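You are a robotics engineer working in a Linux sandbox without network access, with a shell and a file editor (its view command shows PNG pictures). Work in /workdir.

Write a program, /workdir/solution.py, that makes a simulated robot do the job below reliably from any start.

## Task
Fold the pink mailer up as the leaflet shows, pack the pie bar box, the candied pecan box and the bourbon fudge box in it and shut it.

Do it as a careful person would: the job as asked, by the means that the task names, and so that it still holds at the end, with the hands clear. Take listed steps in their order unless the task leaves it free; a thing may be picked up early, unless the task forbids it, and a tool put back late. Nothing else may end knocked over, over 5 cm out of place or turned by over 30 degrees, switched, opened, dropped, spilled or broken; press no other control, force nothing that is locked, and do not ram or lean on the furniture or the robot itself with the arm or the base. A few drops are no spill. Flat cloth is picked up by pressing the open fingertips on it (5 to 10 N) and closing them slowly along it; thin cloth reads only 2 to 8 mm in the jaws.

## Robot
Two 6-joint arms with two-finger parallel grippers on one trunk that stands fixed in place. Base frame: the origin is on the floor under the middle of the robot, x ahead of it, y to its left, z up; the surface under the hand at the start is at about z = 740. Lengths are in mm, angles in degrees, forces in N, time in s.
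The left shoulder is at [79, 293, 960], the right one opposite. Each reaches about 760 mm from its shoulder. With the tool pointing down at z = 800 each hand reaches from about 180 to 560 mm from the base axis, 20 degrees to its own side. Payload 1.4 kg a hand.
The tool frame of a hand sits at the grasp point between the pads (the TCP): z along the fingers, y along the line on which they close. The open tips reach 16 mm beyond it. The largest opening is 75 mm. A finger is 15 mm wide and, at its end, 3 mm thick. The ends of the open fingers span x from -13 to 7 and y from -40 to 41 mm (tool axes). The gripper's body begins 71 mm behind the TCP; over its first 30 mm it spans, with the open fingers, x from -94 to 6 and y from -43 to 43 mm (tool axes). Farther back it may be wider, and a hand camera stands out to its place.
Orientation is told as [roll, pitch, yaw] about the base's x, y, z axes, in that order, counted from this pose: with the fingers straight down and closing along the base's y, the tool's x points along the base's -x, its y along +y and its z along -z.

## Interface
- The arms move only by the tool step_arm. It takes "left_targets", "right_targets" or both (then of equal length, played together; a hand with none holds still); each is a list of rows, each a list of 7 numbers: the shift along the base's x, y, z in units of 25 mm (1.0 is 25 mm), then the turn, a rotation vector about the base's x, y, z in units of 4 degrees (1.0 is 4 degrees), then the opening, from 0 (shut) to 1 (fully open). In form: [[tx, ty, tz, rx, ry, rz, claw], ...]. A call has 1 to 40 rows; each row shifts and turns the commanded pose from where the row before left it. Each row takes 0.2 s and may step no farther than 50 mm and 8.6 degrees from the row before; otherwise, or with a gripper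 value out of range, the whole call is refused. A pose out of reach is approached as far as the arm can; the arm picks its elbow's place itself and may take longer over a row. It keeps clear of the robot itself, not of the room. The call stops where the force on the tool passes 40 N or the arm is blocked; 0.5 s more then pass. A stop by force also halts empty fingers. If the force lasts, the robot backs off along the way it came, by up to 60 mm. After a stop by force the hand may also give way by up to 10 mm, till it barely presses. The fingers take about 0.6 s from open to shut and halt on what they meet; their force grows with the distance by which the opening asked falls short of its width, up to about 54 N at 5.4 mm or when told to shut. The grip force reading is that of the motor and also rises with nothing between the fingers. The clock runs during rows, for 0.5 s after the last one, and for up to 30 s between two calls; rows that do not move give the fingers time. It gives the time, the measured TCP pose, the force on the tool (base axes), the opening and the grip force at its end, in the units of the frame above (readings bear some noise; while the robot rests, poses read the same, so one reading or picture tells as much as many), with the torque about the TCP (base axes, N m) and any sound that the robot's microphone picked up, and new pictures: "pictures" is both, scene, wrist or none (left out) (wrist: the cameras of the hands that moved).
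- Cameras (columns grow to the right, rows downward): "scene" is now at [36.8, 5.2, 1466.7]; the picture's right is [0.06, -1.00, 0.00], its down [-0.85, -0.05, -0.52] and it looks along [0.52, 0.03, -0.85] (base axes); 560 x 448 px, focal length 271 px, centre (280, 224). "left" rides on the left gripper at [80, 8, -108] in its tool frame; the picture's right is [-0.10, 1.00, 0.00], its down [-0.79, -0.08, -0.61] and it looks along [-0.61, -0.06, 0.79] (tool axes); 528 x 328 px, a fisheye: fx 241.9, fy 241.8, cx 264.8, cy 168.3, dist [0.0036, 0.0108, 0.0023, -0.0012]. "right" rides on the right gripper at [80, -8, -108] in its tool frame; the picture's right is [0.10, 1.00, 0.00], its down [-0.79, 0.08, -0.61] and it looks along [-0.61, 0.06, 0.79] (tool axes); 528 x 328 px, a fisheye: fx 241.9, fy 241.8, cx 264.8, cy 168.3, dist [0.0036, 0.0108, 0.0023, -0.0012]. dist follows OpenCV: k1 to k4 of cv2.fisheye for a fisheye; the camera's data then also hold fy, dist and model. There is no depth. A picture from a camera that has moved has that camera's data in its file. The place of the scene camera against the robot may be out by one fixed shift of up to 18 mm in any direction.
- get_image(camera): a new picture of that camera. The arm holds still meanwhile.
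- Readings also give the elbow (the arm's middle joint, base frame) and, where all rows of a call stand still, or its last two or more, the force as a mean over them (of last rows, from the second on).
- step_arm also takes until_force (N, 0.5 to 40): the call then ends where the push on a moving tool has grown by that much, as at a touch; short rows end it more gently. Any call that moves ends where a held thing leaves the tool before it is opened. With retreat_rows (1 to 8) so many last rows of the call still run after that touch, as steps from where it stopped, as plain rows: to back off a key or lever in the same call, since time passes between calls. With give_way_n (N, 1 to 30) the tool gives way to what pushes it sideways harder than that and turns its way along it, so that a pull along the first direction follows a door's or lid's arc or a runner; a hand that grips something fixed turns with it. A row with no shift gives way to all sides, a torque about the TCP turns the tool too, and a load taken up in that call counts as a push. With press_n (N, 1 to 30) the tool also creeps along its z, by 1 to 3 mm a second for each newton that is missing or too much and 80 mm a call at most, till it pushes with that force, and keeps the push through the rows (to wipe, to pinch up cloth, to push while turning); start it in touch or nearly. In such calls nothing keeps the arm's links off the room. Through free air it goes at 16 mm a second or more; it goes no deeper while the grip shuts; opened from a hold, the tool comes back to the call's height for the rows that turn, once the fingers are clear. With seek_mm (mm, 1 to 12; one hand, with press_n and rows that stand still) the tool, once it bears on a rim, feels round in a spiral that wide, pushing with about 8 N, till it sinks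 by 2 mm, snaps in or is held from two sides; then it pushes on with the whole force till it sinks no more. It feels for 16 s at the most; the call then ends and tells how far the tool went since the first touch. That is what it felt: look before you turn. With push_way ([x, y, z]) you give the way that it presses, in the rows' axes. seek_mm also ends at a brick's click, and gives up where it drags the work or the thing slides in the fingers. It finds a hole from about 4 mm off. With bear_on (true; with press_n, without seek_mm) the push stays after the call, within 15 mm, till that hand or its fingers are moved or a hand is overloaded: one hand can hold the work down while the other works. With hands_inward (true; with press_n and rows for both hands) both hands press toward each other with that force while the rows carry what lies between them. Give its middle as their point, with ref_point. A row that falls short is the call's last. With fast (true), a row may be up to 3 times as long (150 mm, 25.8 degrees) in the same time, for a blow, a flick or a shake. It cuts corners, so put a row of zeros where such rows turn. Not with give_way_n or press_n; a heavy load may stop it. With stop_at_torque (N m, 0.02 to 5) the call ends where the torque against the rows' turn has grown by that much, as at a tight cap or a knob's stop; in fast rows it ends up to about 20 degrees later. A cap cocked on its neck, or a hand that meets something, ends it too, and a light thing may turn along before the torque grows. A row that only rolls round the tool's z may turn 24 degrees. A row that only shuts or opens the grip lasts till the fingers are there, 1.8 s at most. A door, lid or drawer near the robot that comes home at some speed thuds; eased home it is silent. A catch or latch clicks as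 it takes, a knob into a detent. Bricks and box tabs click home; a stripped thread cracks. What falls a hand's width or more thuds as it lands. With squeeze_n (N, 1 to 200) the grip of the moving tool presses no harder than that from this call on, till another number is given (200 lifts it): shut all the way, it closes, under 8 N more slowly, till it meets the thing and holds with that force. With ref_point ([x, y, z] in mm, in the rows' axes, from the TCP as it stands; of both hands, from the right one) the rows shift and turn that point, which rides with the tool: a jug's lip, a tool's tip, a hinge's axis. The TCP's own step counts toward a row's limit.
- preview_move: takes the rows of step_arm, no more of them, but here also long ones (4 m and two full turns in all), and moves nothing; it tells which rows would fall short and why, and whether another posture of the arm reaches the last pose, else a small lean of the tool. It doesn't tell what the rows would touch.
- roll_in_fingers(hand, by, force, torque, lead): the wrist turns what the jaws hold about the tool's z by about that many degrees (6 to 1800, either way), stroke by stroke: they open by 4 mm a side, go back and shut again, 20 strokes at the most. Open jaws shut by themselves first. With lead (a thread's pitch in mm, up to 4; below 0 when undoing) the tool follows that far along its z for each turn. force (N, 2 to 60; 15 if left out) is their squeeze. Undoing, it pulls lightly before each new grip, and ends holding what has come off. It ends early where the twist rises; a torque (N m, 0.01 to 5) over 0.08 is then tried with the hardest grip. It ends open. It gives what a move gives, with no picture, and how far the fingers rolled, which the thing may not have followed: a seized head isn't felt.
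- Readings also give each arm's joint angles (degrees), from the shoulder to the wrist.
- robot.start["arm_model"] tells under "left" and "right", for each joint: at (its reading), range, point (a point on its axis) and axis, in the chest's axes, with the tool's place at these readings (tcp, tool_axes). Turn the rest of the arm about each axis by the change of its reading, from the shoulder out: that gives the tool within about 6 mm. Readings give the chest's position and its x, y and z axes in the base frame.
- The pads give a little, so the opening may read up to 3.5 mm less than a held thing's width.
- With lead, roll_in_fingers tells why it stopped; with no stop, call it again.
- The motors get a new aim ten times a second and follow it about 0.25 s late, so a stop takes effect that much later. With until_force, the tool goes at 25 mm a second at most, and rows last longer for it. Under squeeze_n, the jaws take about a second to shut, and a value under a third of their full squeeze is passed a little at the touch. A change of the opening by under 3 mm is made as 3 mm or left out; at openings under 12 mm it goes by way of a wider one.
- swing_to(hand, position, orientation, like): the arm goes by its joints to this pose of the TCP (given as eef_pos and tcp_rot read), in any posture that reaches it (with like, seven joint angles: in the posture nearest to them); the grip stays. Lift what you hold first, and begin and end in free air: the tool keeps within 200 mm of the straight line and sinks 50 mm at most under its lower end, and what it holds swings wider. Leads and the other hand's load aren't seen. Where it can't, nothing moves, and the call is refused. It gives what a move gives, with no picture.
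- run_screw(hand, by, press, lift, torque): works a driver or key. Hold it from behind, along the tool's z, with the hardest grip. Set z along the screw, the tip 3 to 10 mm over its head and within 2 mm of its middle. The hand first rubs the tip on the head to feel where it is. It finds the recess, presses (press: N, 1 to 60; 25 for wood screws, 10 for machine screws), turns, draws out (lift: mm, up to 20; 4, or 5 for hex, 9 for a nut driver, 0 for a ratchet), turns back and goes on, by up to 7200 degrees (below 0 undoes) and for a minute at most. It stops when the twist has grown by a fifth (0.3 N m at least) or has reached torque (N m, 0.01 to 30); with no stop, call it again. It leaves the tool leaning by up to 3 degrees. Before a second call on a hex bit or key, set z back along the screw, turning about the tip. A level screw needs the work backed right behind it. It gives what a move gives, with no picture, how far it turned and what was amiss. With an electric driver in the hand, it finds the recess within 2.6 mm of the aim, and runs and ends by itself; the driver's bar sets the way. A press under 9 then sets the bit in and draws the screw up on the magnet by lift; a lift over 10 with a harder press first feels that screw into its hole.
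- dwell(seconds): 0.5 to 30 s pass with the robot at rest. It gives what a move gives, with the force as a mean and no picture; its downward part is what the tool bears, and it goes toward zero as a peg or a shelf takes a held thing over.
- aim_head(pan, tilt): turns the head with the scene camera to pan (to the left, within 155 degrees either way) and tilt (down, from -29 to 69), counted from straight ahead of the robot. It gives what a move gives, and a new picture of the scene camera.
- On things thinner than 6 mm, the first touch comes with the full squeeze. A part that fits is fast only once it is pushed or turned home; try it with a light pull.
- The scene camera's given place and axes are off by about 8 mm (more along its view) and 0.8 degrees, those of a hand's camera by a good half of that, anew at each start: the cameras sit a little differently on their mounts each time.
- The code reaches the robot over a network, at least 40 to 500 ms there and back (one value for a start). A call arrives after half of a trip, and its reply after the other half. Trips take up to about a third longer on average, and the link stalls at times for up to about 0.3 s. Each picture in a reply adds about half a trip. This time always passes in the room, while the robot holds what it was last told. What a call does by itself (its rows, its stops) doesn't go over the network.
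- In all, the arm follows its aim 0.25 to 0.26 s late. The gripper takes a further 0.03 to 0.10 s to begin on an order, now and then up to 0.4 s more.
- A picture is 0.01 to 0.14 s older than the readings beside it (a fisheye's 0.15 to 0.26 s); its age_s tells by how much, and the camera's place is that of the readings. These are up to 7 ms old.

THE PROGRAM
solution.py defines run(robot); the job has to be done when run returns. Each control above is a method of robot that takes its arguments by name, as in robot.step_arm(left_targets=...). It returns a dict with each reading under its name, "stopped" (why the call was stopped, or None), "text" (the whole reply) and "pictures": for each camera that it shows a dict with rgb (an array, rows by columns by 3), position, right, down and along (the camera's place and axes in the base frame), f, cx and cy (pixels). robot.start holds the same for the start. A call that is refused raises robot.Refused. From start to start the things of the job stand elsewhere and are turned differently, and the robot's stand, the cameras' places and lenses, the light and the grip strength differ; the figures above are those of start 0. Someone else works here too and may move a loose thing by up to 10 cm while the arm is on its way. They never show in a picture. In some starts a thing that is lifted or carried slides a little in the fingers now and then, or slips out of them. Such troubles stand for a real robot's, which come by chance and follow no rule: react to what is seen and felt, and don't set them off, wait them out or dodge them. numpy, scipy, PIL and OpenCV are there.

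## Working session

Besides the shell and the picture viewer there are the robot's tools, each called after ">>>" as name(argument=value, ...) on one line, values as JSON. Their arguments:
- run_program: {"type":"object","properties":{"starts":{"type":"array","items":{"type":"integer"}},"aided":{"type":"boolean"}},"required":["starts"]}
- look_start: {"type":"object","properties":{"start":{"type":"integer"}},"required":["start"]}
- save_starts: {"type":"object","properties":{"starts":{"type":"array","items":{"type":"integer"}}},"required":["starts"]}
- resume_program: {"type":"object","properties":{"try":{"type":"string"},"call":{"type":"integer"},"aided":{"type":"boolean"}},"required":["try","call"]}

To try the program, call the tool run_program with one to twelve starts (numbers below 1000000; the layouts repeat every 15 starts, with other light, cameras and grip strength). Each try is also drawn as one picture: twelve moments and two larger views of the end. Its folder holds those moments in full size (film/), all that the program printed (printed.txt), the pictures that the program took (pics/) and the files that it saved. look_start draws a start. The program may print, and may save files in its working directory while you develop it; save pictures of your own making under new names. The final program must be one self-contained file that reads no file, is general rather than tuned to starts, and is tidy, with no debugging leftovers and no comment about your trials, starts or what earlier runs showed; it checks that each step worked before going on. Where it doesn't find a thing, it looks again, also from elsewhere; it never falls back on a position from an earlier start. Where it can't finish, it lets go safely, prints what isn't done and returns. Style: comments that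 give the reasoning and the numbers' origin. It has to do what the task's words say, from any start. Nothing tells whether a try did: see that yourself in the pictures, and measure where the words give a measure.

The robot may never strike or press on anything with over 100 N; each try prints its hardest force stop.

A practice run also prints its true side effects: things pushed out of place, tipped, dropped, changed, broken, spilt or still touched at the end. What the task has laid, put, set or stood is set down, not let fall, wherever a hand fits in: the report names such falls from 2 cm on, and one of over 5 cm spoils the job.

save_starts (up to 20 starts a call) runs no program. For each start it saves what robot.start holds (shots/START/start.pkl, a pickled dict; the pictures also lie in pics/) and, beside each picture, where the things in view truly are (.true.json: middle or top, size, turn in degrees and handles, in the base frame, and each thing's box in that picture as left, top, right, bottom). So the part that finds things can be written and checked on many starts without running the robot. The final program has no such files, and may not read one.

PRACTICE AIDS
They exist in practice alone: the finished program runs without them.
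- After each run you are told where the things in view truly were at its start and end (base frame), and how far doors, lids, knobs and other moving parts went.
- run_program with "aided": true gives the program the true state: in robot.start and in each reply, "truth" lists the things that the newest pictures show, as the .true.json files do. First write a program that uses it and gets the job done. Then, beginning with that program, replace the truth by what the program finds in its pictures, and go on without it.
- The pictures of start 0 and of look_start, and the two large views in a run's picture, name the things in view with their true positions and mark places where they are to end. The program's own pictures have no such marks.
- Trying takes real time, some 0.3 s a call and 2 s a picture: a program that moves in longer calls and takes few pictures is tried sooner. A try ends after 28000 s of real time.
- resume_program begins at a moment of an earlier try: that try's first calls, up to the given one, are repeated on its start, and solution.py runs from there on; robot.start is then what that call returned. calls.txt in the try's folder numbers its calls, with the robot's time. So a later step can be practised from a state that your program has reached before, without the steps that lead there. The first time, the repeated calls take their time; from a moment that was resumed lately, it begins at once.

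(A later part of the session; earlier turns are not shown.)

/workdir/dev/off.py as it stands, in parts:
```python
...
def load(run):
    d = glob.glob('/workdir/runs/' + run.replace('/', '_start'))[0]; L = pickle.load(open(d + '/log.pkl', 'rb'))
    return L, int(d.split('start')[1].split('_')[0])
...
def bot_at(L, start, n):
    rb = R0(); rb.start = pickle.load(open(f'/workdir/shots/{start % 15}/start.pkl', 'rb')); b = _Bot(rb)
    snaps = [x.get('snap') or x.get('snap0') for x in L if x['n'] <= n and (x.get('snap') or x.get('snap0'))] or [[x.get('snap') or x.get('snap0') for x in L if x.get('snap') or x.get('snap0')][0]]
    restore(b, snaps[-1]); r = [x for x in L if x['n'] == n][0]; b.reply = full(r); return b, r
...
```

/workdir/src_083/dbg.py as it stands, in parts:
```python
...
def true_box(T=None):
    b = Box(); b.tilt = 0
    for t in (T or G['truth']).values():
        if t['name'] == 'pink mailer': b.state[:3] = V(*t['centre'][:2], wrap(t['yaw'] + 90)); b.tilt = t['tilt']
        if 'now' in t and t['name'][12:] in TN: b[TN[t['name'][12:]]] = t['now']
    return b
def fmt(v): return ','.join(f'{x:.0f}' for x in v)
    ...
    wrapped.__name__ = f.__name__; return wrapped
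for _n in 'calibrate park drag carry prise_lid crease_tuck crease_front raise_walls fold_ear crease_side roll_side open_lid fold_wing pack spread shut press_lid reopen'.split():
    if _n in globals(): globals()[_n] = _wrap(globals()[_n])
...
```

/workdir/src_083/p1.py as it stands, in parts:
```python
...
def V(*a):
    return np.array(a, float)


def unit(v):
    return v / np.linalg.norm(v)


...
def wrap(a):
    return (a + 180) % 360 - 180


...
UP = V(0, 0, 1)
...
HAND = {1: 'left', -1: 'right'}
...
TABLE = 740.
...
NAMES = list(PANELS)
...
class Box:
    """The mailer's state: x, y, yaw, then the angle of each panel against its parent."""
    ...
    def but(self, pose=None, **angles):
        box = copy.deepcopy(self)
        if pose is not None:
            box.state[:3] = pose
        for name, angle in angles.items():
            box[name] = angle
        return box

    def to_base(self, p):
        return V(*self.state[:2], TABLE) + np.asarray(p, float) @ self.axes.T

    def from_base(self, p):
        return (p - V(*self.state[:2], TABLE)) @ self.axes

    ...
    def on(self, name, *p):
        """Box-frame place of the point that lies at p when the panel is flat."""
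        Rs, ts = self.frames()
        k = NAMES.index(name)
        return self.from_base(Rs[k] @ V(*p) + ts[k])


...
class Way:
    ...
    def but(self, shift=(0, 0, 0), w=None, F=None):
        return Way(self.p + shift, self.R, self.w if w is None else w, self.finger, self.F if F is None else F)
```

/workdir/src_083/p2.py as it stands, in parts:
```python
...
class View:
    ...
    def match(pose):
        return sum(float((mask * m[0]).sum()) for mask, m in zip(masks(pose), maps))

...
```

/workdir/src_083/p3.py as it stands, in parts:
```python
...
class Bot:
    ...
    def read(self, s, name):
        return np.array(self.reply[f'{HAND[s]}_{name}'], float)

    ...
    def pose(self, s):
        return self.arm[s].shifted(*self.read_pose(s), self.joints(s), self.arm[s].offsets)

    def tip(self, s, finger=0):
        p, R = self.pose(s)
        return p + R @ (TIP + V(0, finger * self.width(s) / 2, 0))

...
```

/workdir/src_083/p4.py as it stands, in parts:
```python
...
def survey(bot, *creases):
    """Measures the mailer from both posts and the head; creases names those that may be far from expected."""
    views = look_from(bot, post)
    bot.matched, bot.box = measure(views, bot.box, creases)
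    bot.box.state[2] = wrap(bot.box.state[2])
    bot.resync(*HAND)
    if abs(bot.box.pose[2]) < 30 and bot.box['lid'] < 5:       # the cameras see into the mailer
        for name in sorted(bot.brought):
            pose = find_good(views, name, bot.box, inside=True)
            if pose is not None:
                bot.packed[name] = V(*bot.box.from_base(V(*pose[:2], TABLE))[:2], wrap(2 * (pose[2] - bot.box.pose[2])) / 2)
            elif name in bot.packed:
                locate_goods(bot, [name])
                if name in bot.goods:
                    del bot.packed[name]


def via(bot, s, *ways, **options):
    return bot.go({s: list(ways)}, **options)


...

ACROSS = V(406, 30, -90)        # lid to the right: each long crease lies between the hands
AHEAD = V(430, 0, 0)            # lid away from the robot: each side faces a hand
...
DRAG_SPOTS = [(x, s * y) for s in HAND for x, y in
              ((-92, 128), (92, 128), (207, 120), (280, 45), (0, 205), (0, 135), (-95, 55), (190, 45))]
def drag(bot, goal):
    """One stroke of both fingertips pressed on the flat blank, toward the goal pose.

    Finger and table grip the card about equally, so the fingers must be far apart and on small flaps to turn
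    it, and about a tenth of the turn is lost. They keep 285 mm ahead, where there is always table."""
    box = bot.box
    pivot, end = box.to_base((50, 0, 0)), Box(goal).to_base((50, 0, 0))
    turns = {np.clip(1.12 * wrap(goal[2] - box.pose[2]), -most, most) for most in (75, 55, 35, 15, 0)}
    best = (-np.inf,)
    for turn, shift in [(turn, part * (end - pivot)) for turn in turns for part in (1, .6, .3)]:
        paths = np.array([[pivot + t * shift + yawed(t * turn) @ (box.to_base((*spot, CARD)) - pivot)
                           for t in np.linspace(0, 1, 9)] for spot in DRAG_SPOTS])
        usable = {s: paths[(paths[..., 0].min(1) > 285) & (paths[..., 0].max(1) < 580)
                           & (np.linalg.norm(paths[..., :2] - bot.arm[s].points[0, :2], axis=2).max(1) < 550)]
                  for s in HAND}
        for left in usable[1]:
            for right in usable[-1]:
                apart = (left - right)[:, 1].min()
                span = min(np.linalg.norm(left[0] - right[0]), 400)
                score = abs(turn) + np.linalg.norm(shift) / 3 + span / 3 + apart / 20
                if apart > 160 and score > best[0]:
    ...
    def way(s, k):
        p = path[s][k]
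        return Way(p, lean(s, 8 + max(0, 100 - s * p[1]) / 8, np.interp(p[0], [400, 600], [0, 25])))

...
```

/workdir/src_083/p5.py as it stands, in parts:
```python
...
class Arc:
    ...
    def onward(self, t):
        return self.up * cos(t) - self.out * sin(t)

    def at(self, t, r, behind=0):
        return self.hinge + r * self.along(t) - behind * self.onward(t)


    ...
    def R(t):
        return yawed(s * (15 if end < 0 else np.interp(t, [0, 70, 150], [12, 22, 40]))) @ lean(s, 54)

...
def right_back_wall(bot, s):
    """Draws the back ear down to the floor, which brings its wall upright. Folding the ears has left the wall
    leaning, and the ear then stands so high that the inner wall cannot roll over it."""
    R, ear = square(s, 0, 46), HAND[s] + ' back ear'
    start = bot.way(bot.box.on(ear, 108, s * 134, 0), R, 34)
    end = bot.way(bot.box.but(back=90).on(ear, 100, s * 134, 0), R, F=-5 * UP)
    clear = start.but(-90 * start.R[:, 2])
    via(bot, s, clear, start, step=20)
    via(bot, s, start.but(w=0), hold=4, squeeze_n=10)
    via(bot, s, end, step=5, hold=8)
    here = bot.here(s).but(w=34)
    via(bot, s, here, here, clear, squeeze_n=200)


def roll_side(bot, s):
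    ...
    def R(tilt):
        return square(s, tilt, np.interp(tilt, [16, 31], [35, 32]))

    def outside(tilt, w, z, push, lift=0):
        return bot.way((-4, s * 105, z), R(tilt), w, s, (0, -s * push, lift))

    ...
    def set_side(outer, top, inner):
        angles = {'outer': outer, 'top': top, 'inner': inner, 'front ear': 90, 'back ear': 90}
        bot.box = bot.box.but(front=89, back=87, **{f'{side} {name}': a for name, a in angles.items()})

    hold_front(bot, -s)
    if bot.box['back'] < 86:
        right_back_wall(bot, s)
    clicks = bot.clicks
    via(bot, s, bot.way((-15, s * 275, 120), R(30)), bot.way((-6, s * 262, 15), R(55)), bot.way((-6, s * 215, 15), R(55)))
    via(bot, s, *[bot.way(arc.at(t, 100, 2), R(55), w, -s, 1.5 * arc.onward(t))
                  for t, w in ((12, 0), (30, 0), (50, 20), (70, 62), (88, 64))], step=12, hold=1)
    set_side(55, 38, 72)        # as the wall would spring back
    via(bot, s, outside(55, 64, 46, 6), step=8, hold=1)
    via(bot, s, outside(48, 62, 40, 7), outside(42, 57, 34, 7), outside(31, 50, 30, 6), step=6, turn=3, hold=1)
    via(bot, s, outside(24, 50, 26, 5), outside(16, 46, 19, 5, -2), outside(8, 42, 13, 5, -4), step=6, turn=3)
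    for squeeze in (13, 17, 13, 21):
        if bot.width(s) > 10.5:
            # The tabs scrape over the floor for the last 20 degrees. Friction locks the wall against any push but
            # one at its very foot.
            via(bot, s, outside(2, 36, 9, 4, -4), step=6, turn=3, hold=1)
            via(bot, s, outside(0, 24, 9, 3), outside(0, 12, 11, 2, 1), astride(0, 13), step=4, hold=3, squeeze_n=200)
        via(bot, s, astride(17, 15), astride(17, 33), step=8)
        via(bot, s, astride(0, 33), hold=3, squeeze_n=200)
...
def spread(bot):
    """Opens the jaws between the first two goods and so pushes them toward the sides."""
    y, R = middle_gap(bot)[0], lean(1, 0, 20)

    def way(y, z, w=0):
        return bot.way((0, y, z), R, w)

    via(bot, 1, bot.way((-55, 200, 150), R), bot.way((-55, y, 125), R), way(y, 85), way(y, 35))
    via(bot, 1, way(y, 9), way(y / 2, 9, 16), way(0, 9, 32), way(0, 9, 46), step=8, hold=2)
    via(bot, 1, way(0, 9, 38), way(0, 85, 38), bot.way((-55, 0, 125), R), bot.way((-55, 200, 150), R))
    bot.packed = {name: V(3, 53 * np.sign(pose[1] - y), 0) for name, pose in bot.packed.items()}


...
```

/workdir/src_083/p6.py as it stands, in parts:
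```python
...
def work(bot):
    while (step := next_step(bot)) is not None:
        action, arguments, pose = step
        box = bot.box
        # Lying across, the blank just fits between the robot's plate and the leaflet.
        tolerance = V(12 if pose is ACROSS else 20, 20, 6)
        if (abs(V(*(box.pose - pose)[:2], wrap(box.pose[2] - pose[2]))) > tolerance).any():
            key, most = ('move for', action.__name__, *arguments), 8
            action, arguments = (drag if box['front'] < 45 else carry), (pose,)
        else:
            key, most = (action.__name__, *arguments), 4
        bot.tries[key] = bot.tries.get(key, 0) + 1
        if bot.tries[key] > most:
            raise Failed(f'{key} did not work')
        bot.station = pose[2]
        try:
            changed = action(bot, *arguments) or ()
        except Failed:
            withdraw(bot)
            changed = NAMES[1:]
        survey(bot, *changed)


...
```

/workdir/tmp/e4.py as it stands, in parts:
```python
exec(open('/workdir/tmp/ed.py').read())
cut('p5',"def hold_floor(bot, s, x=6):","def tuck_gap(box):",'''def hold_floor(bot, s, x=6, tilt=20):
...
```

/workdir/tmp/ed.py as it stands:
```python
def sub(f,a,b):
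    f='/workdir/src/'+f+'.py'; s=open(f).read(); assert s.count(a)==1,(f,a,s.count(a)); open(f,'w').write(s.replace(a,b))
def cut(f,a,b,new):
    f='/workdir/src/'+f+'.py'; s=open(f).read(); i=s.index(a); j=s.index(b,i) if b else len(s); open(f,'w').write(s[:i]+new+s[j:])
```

View /workdir/tmp/a.png

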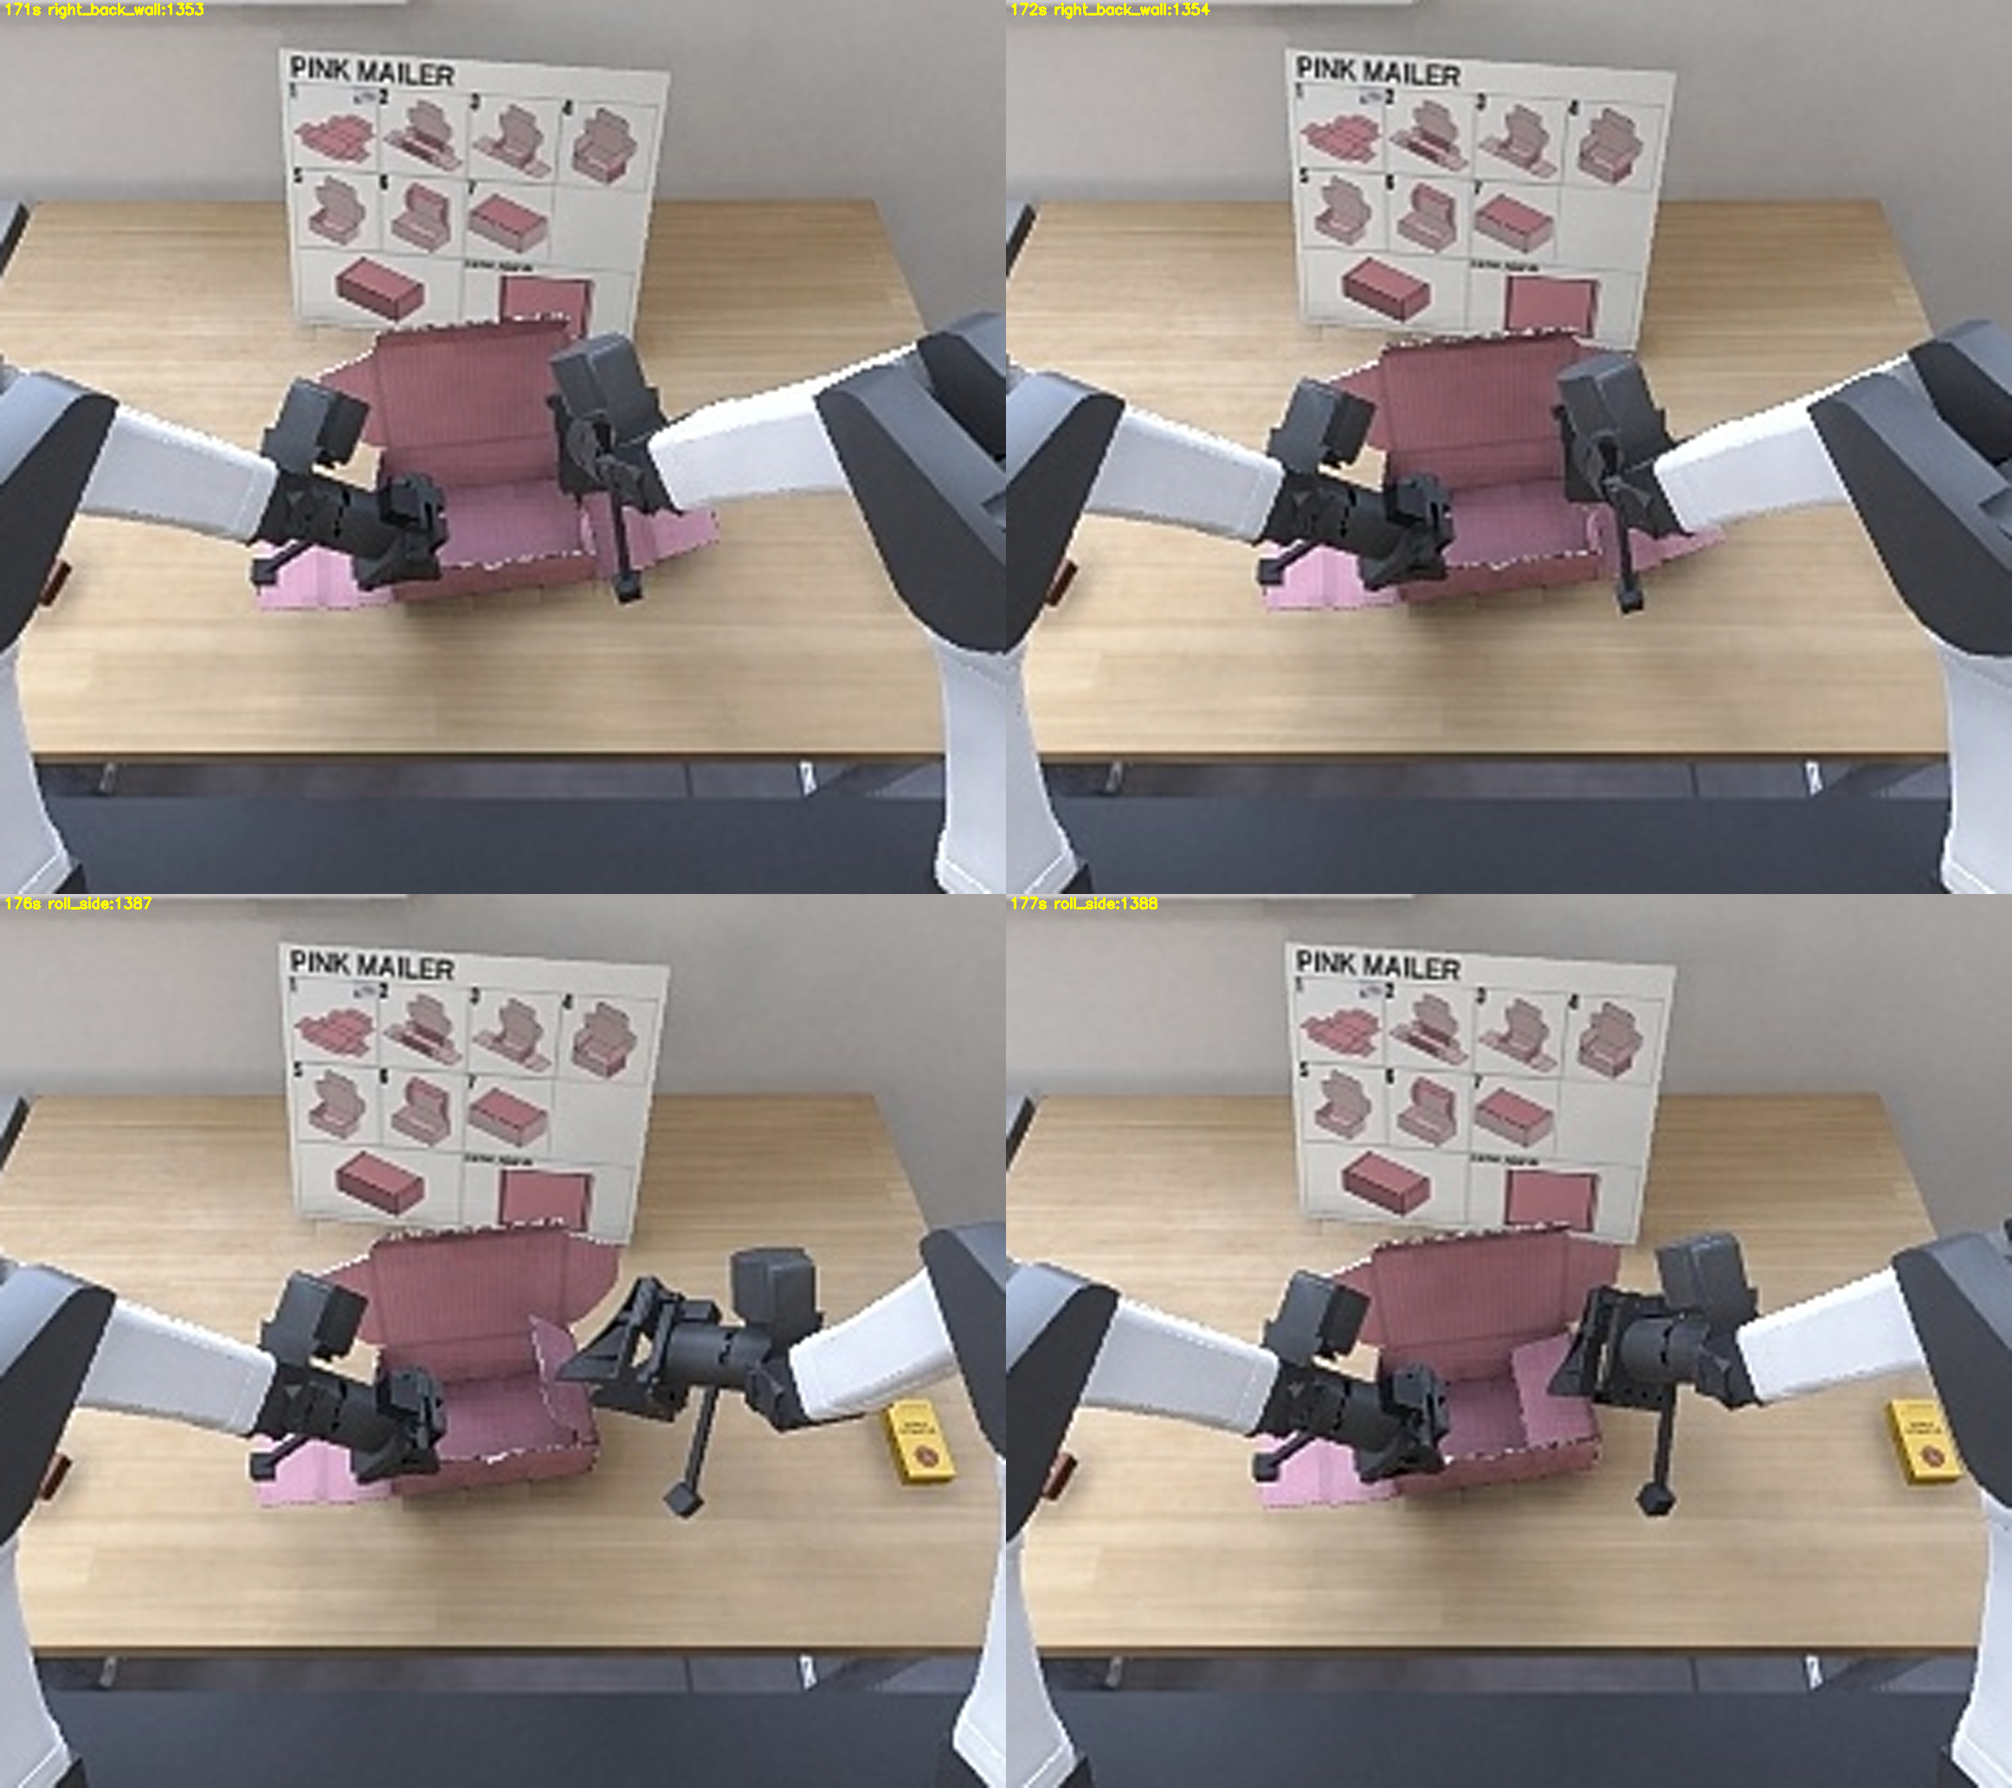

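```bash
cd /workdir && ./eq 083/17 | cut -c1-120 | tail -9; ./trs 083/17 68 100 'prise|crease_tuck' 'zz' 110 | cut -d' ' -f2- | sed 's/prise_lid/pl/; s/crease_tuck/ct/' | tail -14; grep -E "packed" runs/083_start3/trace.txt runs/083_start29/trace.txt | cut -d: -f2 | cut -c1-100 | sed -n '1,4p;7,10p'
```

```text
74 prise_lid [391,35,-88] li5 | .87 
88 crease_tuck [390,33,-88] tu57 | .86 
93 drag [422,47,-95] tu46 | .83 
99 drag [428,62,-96] tu19 | .78  tu+27
104 drag [414,35,-91]t1  | .83  tu+27
113 crease_front [413,36,-91]t1  | .83  tu+24
122 crease_front [413,36,-91]t1  | .83  tu+22
132 crease_front [413,36,-91]t1  | .84  tu+19
141 crease_front [413,36,-91]t1  | .87  tu+15
pl:1188 r[293,-1,2]F[11,1,12]w45
pl:1194 r[281,1,32]F[7,3,-1]w44
pl:1194 r[260,1,94]F[7,0,-1]w44
pl:1196 r[287,2,114]F[-0,-0,-1]w44
pl:1197 l[100,-16,49]F[-1,1,-2]w0
74 pl M[391,35,-88] li5 | m0.87 e[-0,-2,0]
ct:1212 l[101,-11,51]F[1,2,0]w0 r[322,-2,55]F[0,1,2]w44
ct:1214 r[283,-3,26]F[2,3,-2]w44
ct:1215 l[97,-18,25]F[1,-0,-3]w0
ct:1217 r[220,-2,52]F[5,3,1]w44
ct:1218 r[317,-2,106]F[-2,-2,-0]w44
ct:1219 l[200,-5,45]F[-0,-0,-2]w0
88 ct M[390,33,-88] li6 tu57 | m0.86 e[-0,-2,1]
287   packed pie T[5,32,13,0]t0[7,31,12] can T[66,557,10,-24]t0 bou T[60,-435,10,4]t0
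297   packed pie T[5,32,13,0]t0[7,30,4] can T[3,-32,13,0]t0[3,-28,-2] bou T[60,-435,10,4]t0
301   packed pie T[7,51,13,-4]t0[11,44,8] can T[4,-53,13,3]t0[4,-51,4] bou T[60,-435,10,4]t0
305   packed pie T[7,52,13,-4]t0[10,44,8] can T[4,-53,13,3]t0[3,-50,4] bou T[60,-435,10,4]t0
295   packed pie T[-0,33,13,-1]t0[-1,31,1] can T[53,410,10,-89]t0 bou T[69,-435,10,4]t0
305   packed pie T[-0,33,13,-1]t0[-0,32,1] can T[1,-30,13,0]t0[1,-29,1] bou T[69,-435,10,4]t0
309   packed pie T[2,54,13,-4]t0[4,49,-7] can T[3,-49,13,4]t0[3,-52,1] bou T[69,-435,10,4]t0
313   packed pie T[2,54,13,-4]t0[1,49,-7] can T[4,-53,13,3]t0[4,-56,5] bou T[69,-435,10,4]t0
```

```bash
cd /workdir && python3 - <<'E'
import glob,re,numpy as np
for f in sorted(glob.glob('runs/08[123]_start*/trace.txt')):
    prev=None; gx=406 if '083' in f else 397
    for l in open(f):
        m=re.match(r'== (\d+) (.*?) ?M\[(.*?)\]',l)
        if not m: continue
        p=np.array(list(map(float,m[3].split(','))))
        if m[2].startswith('drag') and prev is not None:
            w=np.array([gx,30,-90])-prev; d=p-prev; w[2]=(w[2]+180)%360-180; d[2]=(d[2]+180)%360-180
            if abs(w[2])<35: print(f[5:8],f.split('start')[1][:2].strip('/'),m[1],'want',w.astype(int),'miss',(d-w).astype(int),end=' | ')
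        prev=p
E
```

```text
081 10 48 want [-13  -3 -21] miss [11 -1 -1] | 081 13 55 want [-48 -19  -1] miss [16  9 -1] | 082 10 48 want [-12  -3 -22] miss [11 -1 -1] | 082 13 51 want [-48 -17  -1] miss [13  9 -1] | 082 14 63 want [32 24 21] miss [ -3 -23 -13] | 082 14 68 want [ 3 23 13] miss [  2 -13  -4] | 082 5 46 want [ -6  20 -14] miss [11 -8 -4] | 082 7 42 want [ -5 -15 -10] miss [5 4 0] | 083 1 42 want [ 20 -81 -26] miss [ 4  8 -1] | 083 12 70 want [16  8 -1] miss [ 3 -4 -1] | 083 17 61 want [76 -6 -9] miss [-14   3   1] | 083 17 93 want [16 -3 -2] miss [16 17 -5] | 083 17 99 want [-16 -17   5] miss [22 32 -6] | 083 17 104 want [-22 -32   6] miss [ 8  5 -1] | 083 20 44 want [ 7  9 -9] miss [ 7 -6 -2] | 083 24 69 want [ 9  2 -1] miss [ 8 -2 -1] | 083 29 57 want [14 19 19] miss [  3 -14  -2] | 083 29 74 want [-1  7  1] miss [19 -7 -1] | 083 6 63 want [45 16 22] miss [ 2 -8 -4] | 
```

```bash
cd /workdir && cat > tmp/d1.py <<'E'
exec(open('/workdir/dev/off.py').read())
for run,n in (('083/29',74),('083/24',69),('083/17',104),('083/29',57),('083/20',44),('083/6',63)):
    L,st=load(run); b,_=bot_at(L,st,n); o=f'{run} {n}'; T=[]
    for r in L:
        if n-4<=r['n']<=n-1: b.reply=r; T.append([b.tip(s)[:2] for s in HAND])
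    T=np.array(T); p=[true_box(r['T']) for r in L if r['n'] in (n-5,n)]
    mv=[p[1].to_base(p[0].from_base(V(*T[1][k],740)))[:2]-T[1][k] for k in (0,1)]
    print(o,'touch',fmt((T[1]-T[0]).ravel()),'| stroke',fmt((T[2]-T[1]).ravel()),'| card',fmt(np.ravel(mv)),'| lift',fmt((T[3]-T[2]).ravel()))
E
python3 tmp/d1.py
```

```text
083/29 74 touch -7,3,3,-1 | stroke 34,-4,16,0 | card 18,0,18,-0 | lift -2,-0,-2,-1
083/24 69 touch -6,5,3,-2 | stroke 27,-7,8,0 | card 20,-4,7,2 | lift -1,1,-1,0
083/17 104 touch -11,3,0,-2 | stroke -26,-17,13,-40 | card -22,-16,10,-32 | lift 0,1,-2,1
083/29 57 touch 3,3,4,-2 | stroke -22,-7,128,12 | card -16,-10,100,1 | lift -1,2,-1,-1
083/20 44 touch 41,-24,-48,9 | stroke 0,0,-2,1 | card 30,-25,-37,16 | lift -152,136,31,-6
083/6 63 touch 1,2,3,-0 | stroke 16,-6,174,10 | card 14,-3,136,-0 | lift -0,1,-3,-0
```

```bash
cd /workdir && cat > tmp/e.py <<'E'
exec(open('/workdir/tmp/ed.py').read())
sub('p5',"""    start = bot.way(bot.box.on(ear, 108, s * 134, 0), R, 34)
    end = bot.way(bot.box.but(back=90).on(ear, 100, s * 134, 0), R, F=-5 * UP)
    clear = start.but(-90 * start.R[:, 2])
    via(bot, s, clear, start, step=20)
    via(bot, s, start.but(w=0), hold=4, squeeze_n=10)
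    via(bot, s, end, step=5, hold=8)
""","""    start = bot.way(bot.box.on(ear, 108, s * 134, 0), R, 34)
    swing = bot.box.but(back=92).on(ear, 108, s * 134, 0) - bot.box.on(ear, 108, s * 134, 0)
    clear = start.but(-90 * start.R[:, 2])
    via(bot, s, clear, start, step=20)
    via(bot, s, start.but(w=0), hold=4, squeeze_n=10)
    via(bot, s, start.but(bot.box.axes @ swing, w=0, F=5 * bot.box.axes @ unit(swing)), step=5, hold=8)
""")
sub('p5',"""    via(bot, s, *[bot.way(arc.at(t, 100, 2), R(55), w, -s, 1.5 * arc.onward(t))
                  for t, w in ((12, 0), (30, 0), (50, 20), (70, 62), (88, 64))], step=12, hold=1)
    set_side(55, 38, 72)        # as the wall would spring back
    via(bot, s, outside(55, 64, 46, 6), step=8, hold=1)
    via(bot, s, outside(48, 62, 40, 7), outside(42, 57, 34, 7), outside(31, 50, 30, 6), step=6, turn=3, hold=1)
""","""    via(bot, s, *[bot.way(arc.at(t, r, 2), R(tilt), w, -s, 1.5 * arc.onward(t)) for t, r, tilt, w in
                  ((12, 100, 55, 0), (30, 100, 55, 0), (50, 96, 57, 15), (70, 90, 60, 34), (88, 87, 62, 36))], step=12, hold=1)
    set_side(55, 38, 72)        # as the wall would spring back
    # Of the two creases, 7 mm apart, the first must fold all the way before the second yields; afterwards nothing
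    # can bend it farther. So the upper fingertip bears only 17 mm beyond them at first.
    via(bot, s, outside(62, 36, 52, 6, -3), step=6, hold=1)
    via(bot, s, outside(56, 41, 42, 6, -7), outside(50, 40, 32, 6, -9), outside(47, 39, 29, 6, -10), step=5, turn=3, hold=3)
    via(bot, s, outside(40, 45, 29, 6, -6), outside(31, 50, 29, 6, -3), step=6, turn=3, hold=1)
""")
sub('p5',"    via(bot, s, outside(24, 50, 26, 5), outside(16","    via(bot, s, outside(24, 50, 26, 5, -2), outside(16")
sub('p4',"""    pivot, end = box.to_base((50, 0, 0)), Box(goal).to_base((50, 0, 0))
""","""    spots = [spot for spot in DRAG_SPOTS if spot[0] < 251 or box['tuck'] < 10]      # not on a creased tuck flap
    pivot, end = box.to_base((50, 0, 0)), Box(goal).to_base((50, 0, 0)) - (7, 0, 0)     # loaded tips creep ahead
""")
sub('p4',"for spot in DRAG_SPOTS])\n        usable","for spot in spots])\n        usable")
sub('p4',"ACROSS = V(406, 30, -90) ","ACROSS = V(408, 30, -90) ")
sub('p4',"""            if pose is not None:
                bot.packed[name] = V(*bot.box.from_base(V(*pose[:2], TABLE))[:2], wrap(2 * (pose[2] - bot.box.pose[2])) / 2)
""","""            if pose is not None:
                # In the mailer's shade a good is seen only to about 10 mm and 12 degrees; the hand knew better.
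                seen = V(*bot.box.from_base(V(*pose[:2], TABLE))[:2], wrap(2 * (pose[2] - bot.box.pose[2])) / 2)
                if name not in bot.packed or (abs(seen - bot.packed[name]) > (18, 14, 25)).any():
                    bot.packed[name] = seen
""")
sub('p5',"V(3, 53 * np.sign(pose[1] - y), 0)","V(3, 52 * np.sign(pose[1] - y), 0)")
sub('p6',"12 if pose is ACROSS else 20","13 if pose is ACROSS else 20")
sub('p6',"""        survey(bot, *changed)
""","""        survey(bot, *(NAMES[1:] if bot.tries[key] > 1 and action not in (drag, carry) else changed))
""")
E
python3 tmp/e.py; grep -n "def let_go" -A3 src/p4.py; ./mk "" && python3 dev/dry2.py 4 q 2>&1 | tail -30 | cut -c1-170; ./eq 083/1 95 200 | cut -c1-120; ./trs 083/20 234 240 . zz 150
```

```text
363:def let_go(bot, s):
364-    here = bot.here(s).but(w=40)
365-    via(bot, s, here, here, here.but(-80 * here.R[:, 2]), squeeze_n=200)
366-
   park bou 528,-297,168 27 -> 420,-440,0
   park pie 386,239,52 27 -> 480,420,0
  ! crease_tuck:1221 ARMS 27@12 /13
time 809 calls 302
103 carry [399,-17,-35] tu56 | .71 e[2,3,1] li+66 tu+56
111 carry [441,-7,-1]  | .75 
120 fold_ear[1,-1] [450,-18,-9] Lfe87 | .76  tu+54
129 carry [439,-7,-2]  | .75 
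138 fold_ear[1,1] [439,-6,-2] Lbe86 | .73  Lwi+28 Rwi+29
146 carry [419,15,-61] fr84 ba80 | .72  ba-33 li+44 tu-10 Rbe+38 Rwi+29
158 carryFAILED [440,-5,-1] Rfe-35 | .78  Lwi+21 Rwi+21
167 fold_ear[-1,-1] [451,3,5] Rfe91 | .77  Lwi+19 Rwi+21
177 fold_ear[-1,1] [452,3,5]  | .76  Lwi+17 Rwi+19
185 carry [438,-4,1]  | .78  Lwi+15 Rwi+16
192 crease_side[-1] [440,-3,1] Rou19 | .79  Lwi+14 Rwi+13
234 hold:1140 r[-9,-11,6]F[-4,-3,11]w0
235 hold:1142 r[-13,-13,4]F[1,0,18]w0
236 fold_wing:1437 l[95,132,121]F[4,1,-2]w0
237 fold_wing:1438 l[56,80,117]F[2,2,-1]w64
238 fold_wing:1440 l[68,72,118]F[-2,4,1]w4
239 fold_wing:1441 l[66,72,118]F[-3,-0,-1]w45 r[-8,-12,7]F[-1,-0,3]w0 STOP 2 : F passed its limit at 40 N (the readings are from after the stop); th
240 lower:966 l[76,71,116]F[-2,1,2]w4 r[-8,-13,8]F[-1,-1,2]w0 STOP 4 : F changed by as much as was asked; the commanded pose now lies on the 
```

```bash
cd /workdir && cat tmp/v1.py; python3 tmp/v1.py 083/1:138 083/1:103
```

```text
exec(open('/workdir/dev/ev.py').read())
ims=[]
for a in sys.argv[1:]:
    run,n=a.split(':'); c=[c for c in cases(run) if c[2]['n']==int(n)][0]; b,e,tb,seen=setup(c); tb.state[:3]+=G['gauge']
    for s,v in b.views().items():
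        rgb=b.reply['pictures'][HAND.get(s,'scene')]['rgb'].copy(); rgb[v.card>.3,1]=0
        im=draw(v,tb,rgb,1 if s else 1.5); ims.append(cv2.rotate(im,cv2.ROTATE_180) if s else im[130:458,156:684].copy())
sheet(ims)Traceback (most recent call last):
  File "/workdir/tmp/v1.py", line 4, in <module>
    run,n=a.split(':'); c=[c for c in cases(run) if c[2]['n']==int(n)][0]; b,e,tb,seen=setup(c); tb.state[:3]+=G['gauge']
                          ~~~~~~~~~~~~~~~~~~~~~~~~~~~~~~~~~~~~~~~~~~~~^^^
IndexError: list index out of range
```

View /workdir/tmp/a.png

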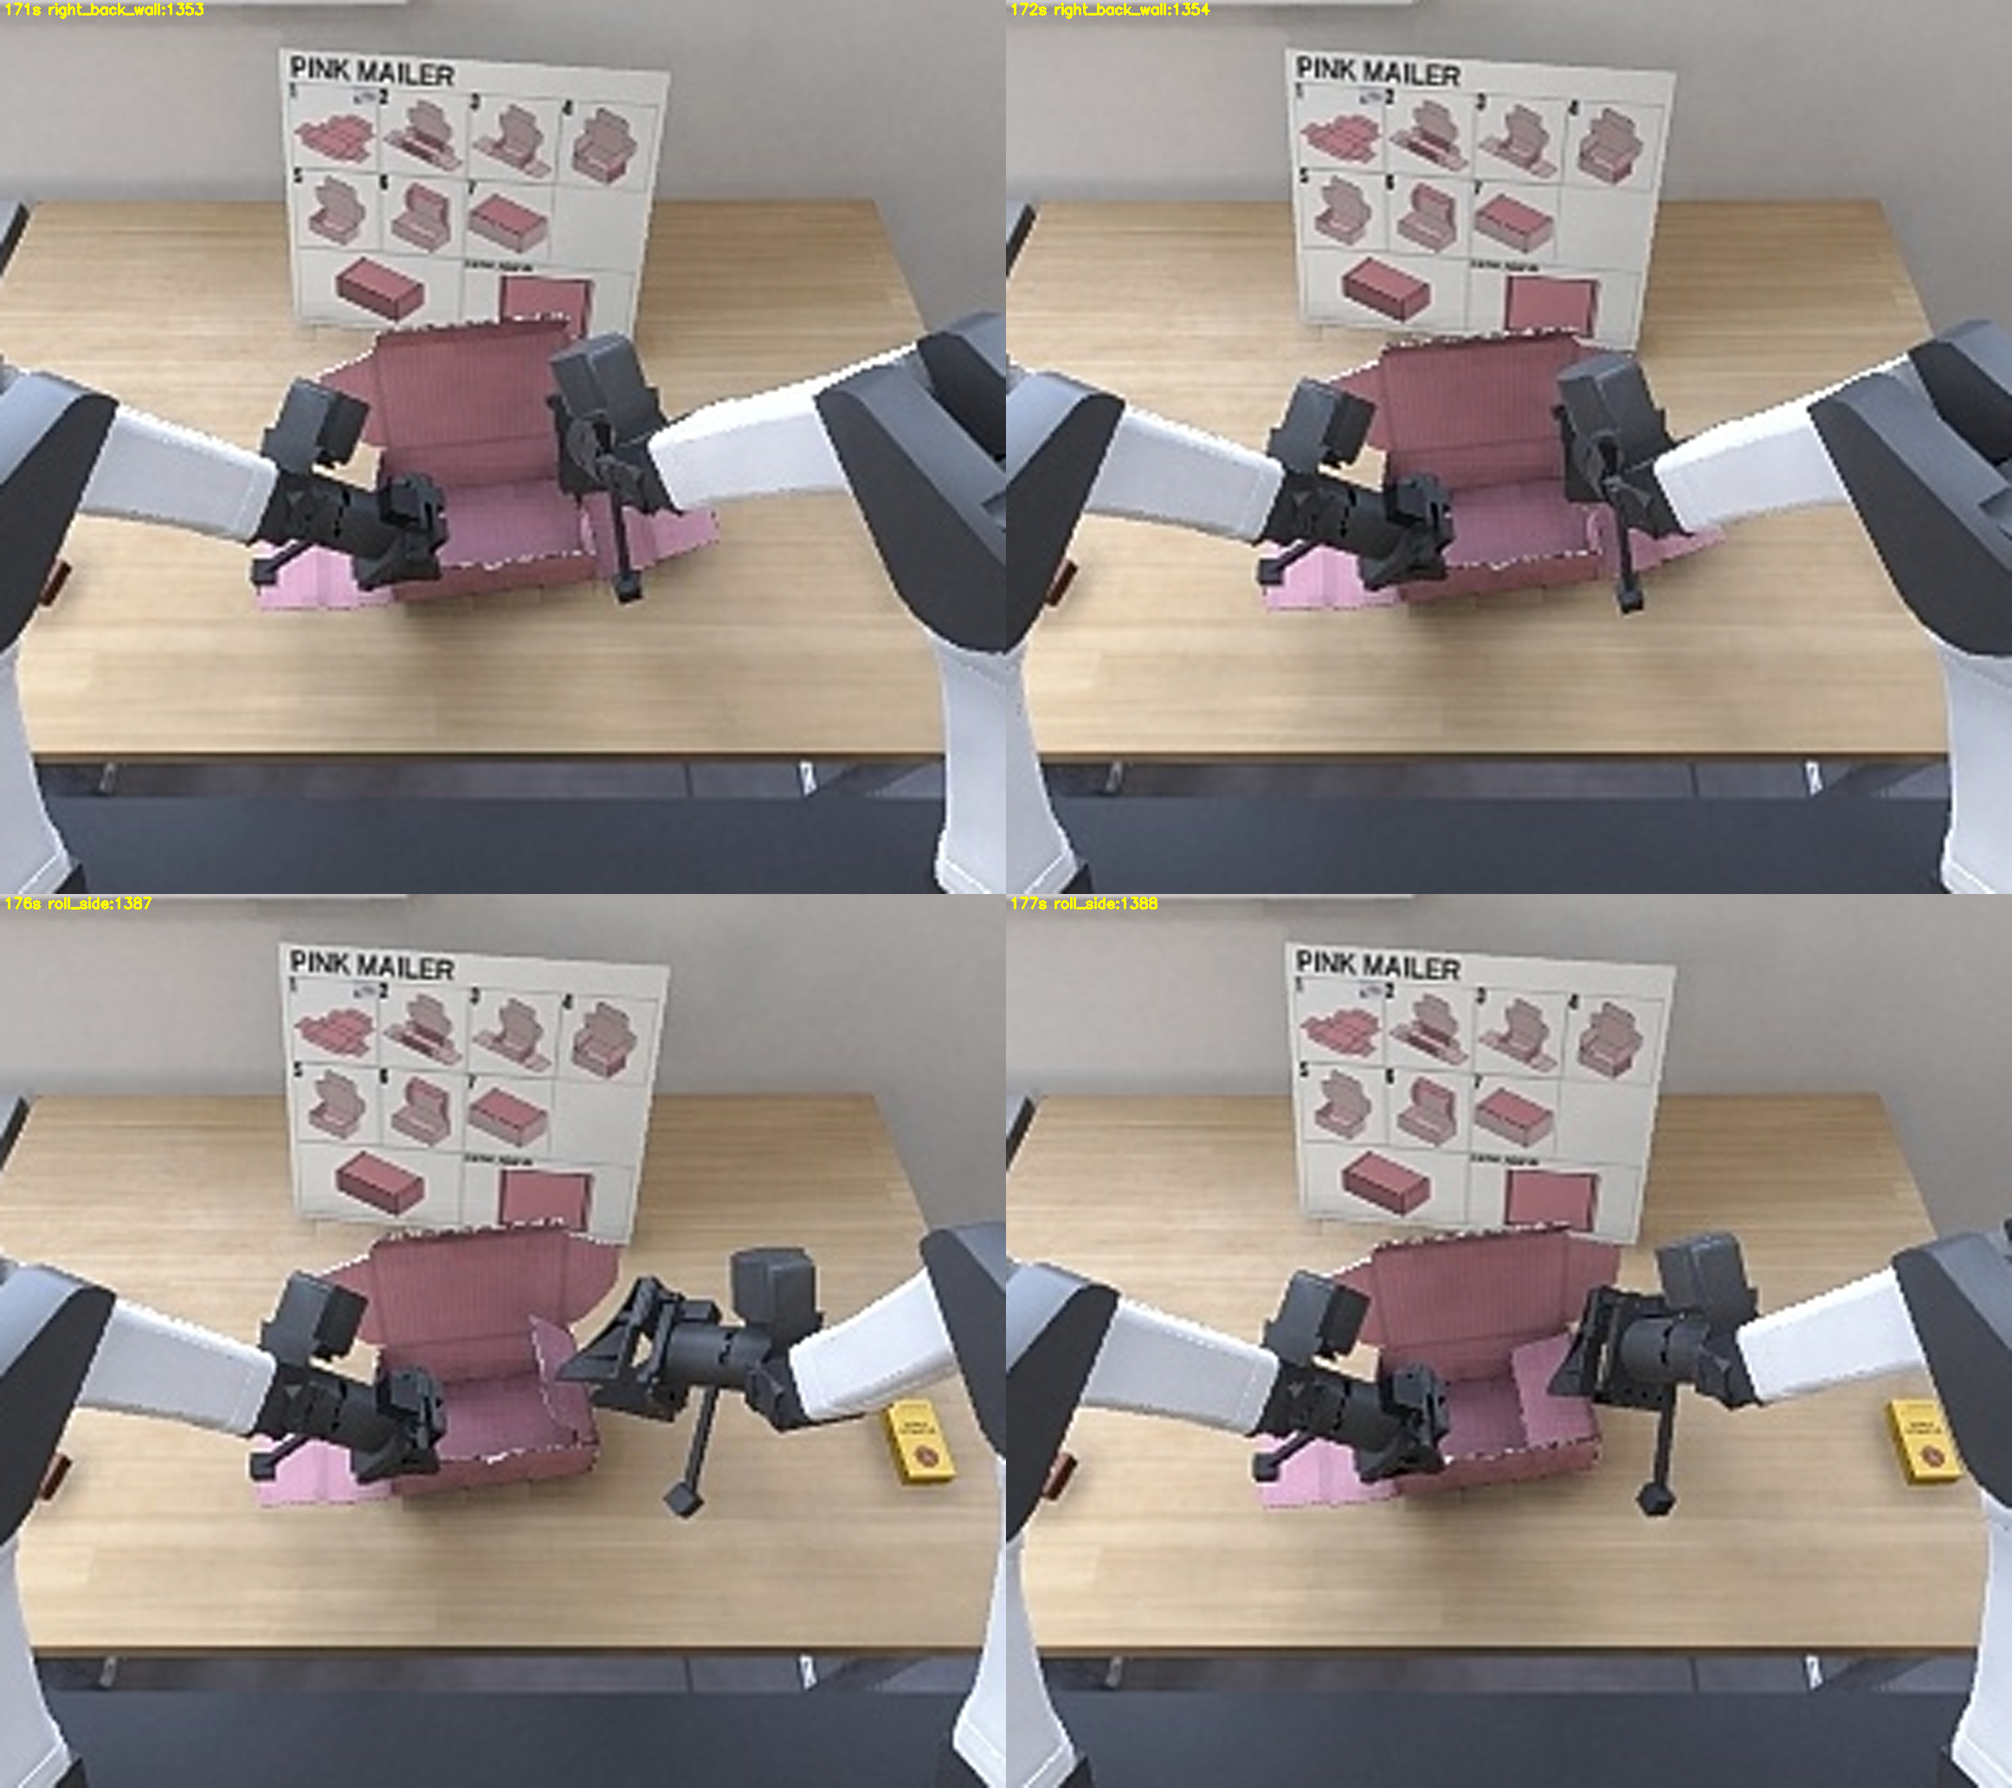

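```bash
cd /workdir && cat dev/ev.py | head -30; sed -i "s/if c\[2\]\['n'\]==int(n)\]\[0\]/if c[2]['n']<=int(n)][-1]/" tmp/v1.py; python3 tmp/v1.py 083/1:138 083/1:103
```

```text
# ev.py RUN/START ... : re-measure every logged survey, print the errors
exec(open('/workdir/dev/off.py').read().replace("__main__","x"))
from multiprocessing import Pool
def cases(run):
    L, st = load(run); out = []
    for i, r in enumerate(L):
        if 'before' in r and r.get('pictures'):
            snap = next(x['snap'] for x in L[i:] if 'snap' in x); out.append((run, st, r, snap))
    return out
def setup(c):
    run, st, r, snap = c; rb = R0(); rb.start = pickle.load(open(f'/workdir/shots/{st % 15}/start.pkl', 'rb')); b = _Bot(rb); restore(b, snap); b.reply = full(r)
    e = Box(); e.state = r['before'].copy(); return b, e, true_box(r['T']), [TN.get(t['name'][12:]) for t in r.get('truth', [])]
def one(c):
    b, e, tb, seen = setup(c); t = time.time(); m, box = measure(list(b.views().values()), e, c[2]['creases'])
    d = box.state - tb.state; d[:3] -= G['gauge']; d[2] = wrap(d[2])
    return c[0], c[2]['n'], m, d[:3], {n: (d[2 + k], tb[n]) for k, n in enumerate(NAMES) if k and n in seen}, time.time() - t
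if sys.argv[0].endswith('ev.py'):
    cv2.setNumThreads(1); C = sum((cases(a) for a in sys.argv[1:]), []); R = Pool(2).map(one, C); E = {}
    for run, n, m, p, d, t in R:
        for k, (v, _) in d.items(): E.setdefault(k.replace('left ', '').replace('right ', ''), []).append(v)
        bad = [f'{short(k)}{t:.0f}{v:+.0f}' for k, (v, t) in d.items() if abs(v) > 12 and 'top' not in k and 'inner' not in k and not ('ear' in k and t < 0)]
        if bad or abs(p).max() > 4.5: print(run, n, f'm{m:.2f}', fmt(p), *bad)
    print(len(R), 'surveys', f't{np.mean([r[5] for r in R]):.1f}/{max(r[5] for r in R):.1f}', *[f'{k}:{np.median(v):.0f}/{np.percentile(np.abs(v), 90):.0f}' for k, v in E.items()], 'm', np.percentile([r[2] for r in R], [2, 10, 50]).round(2).tolist())
```

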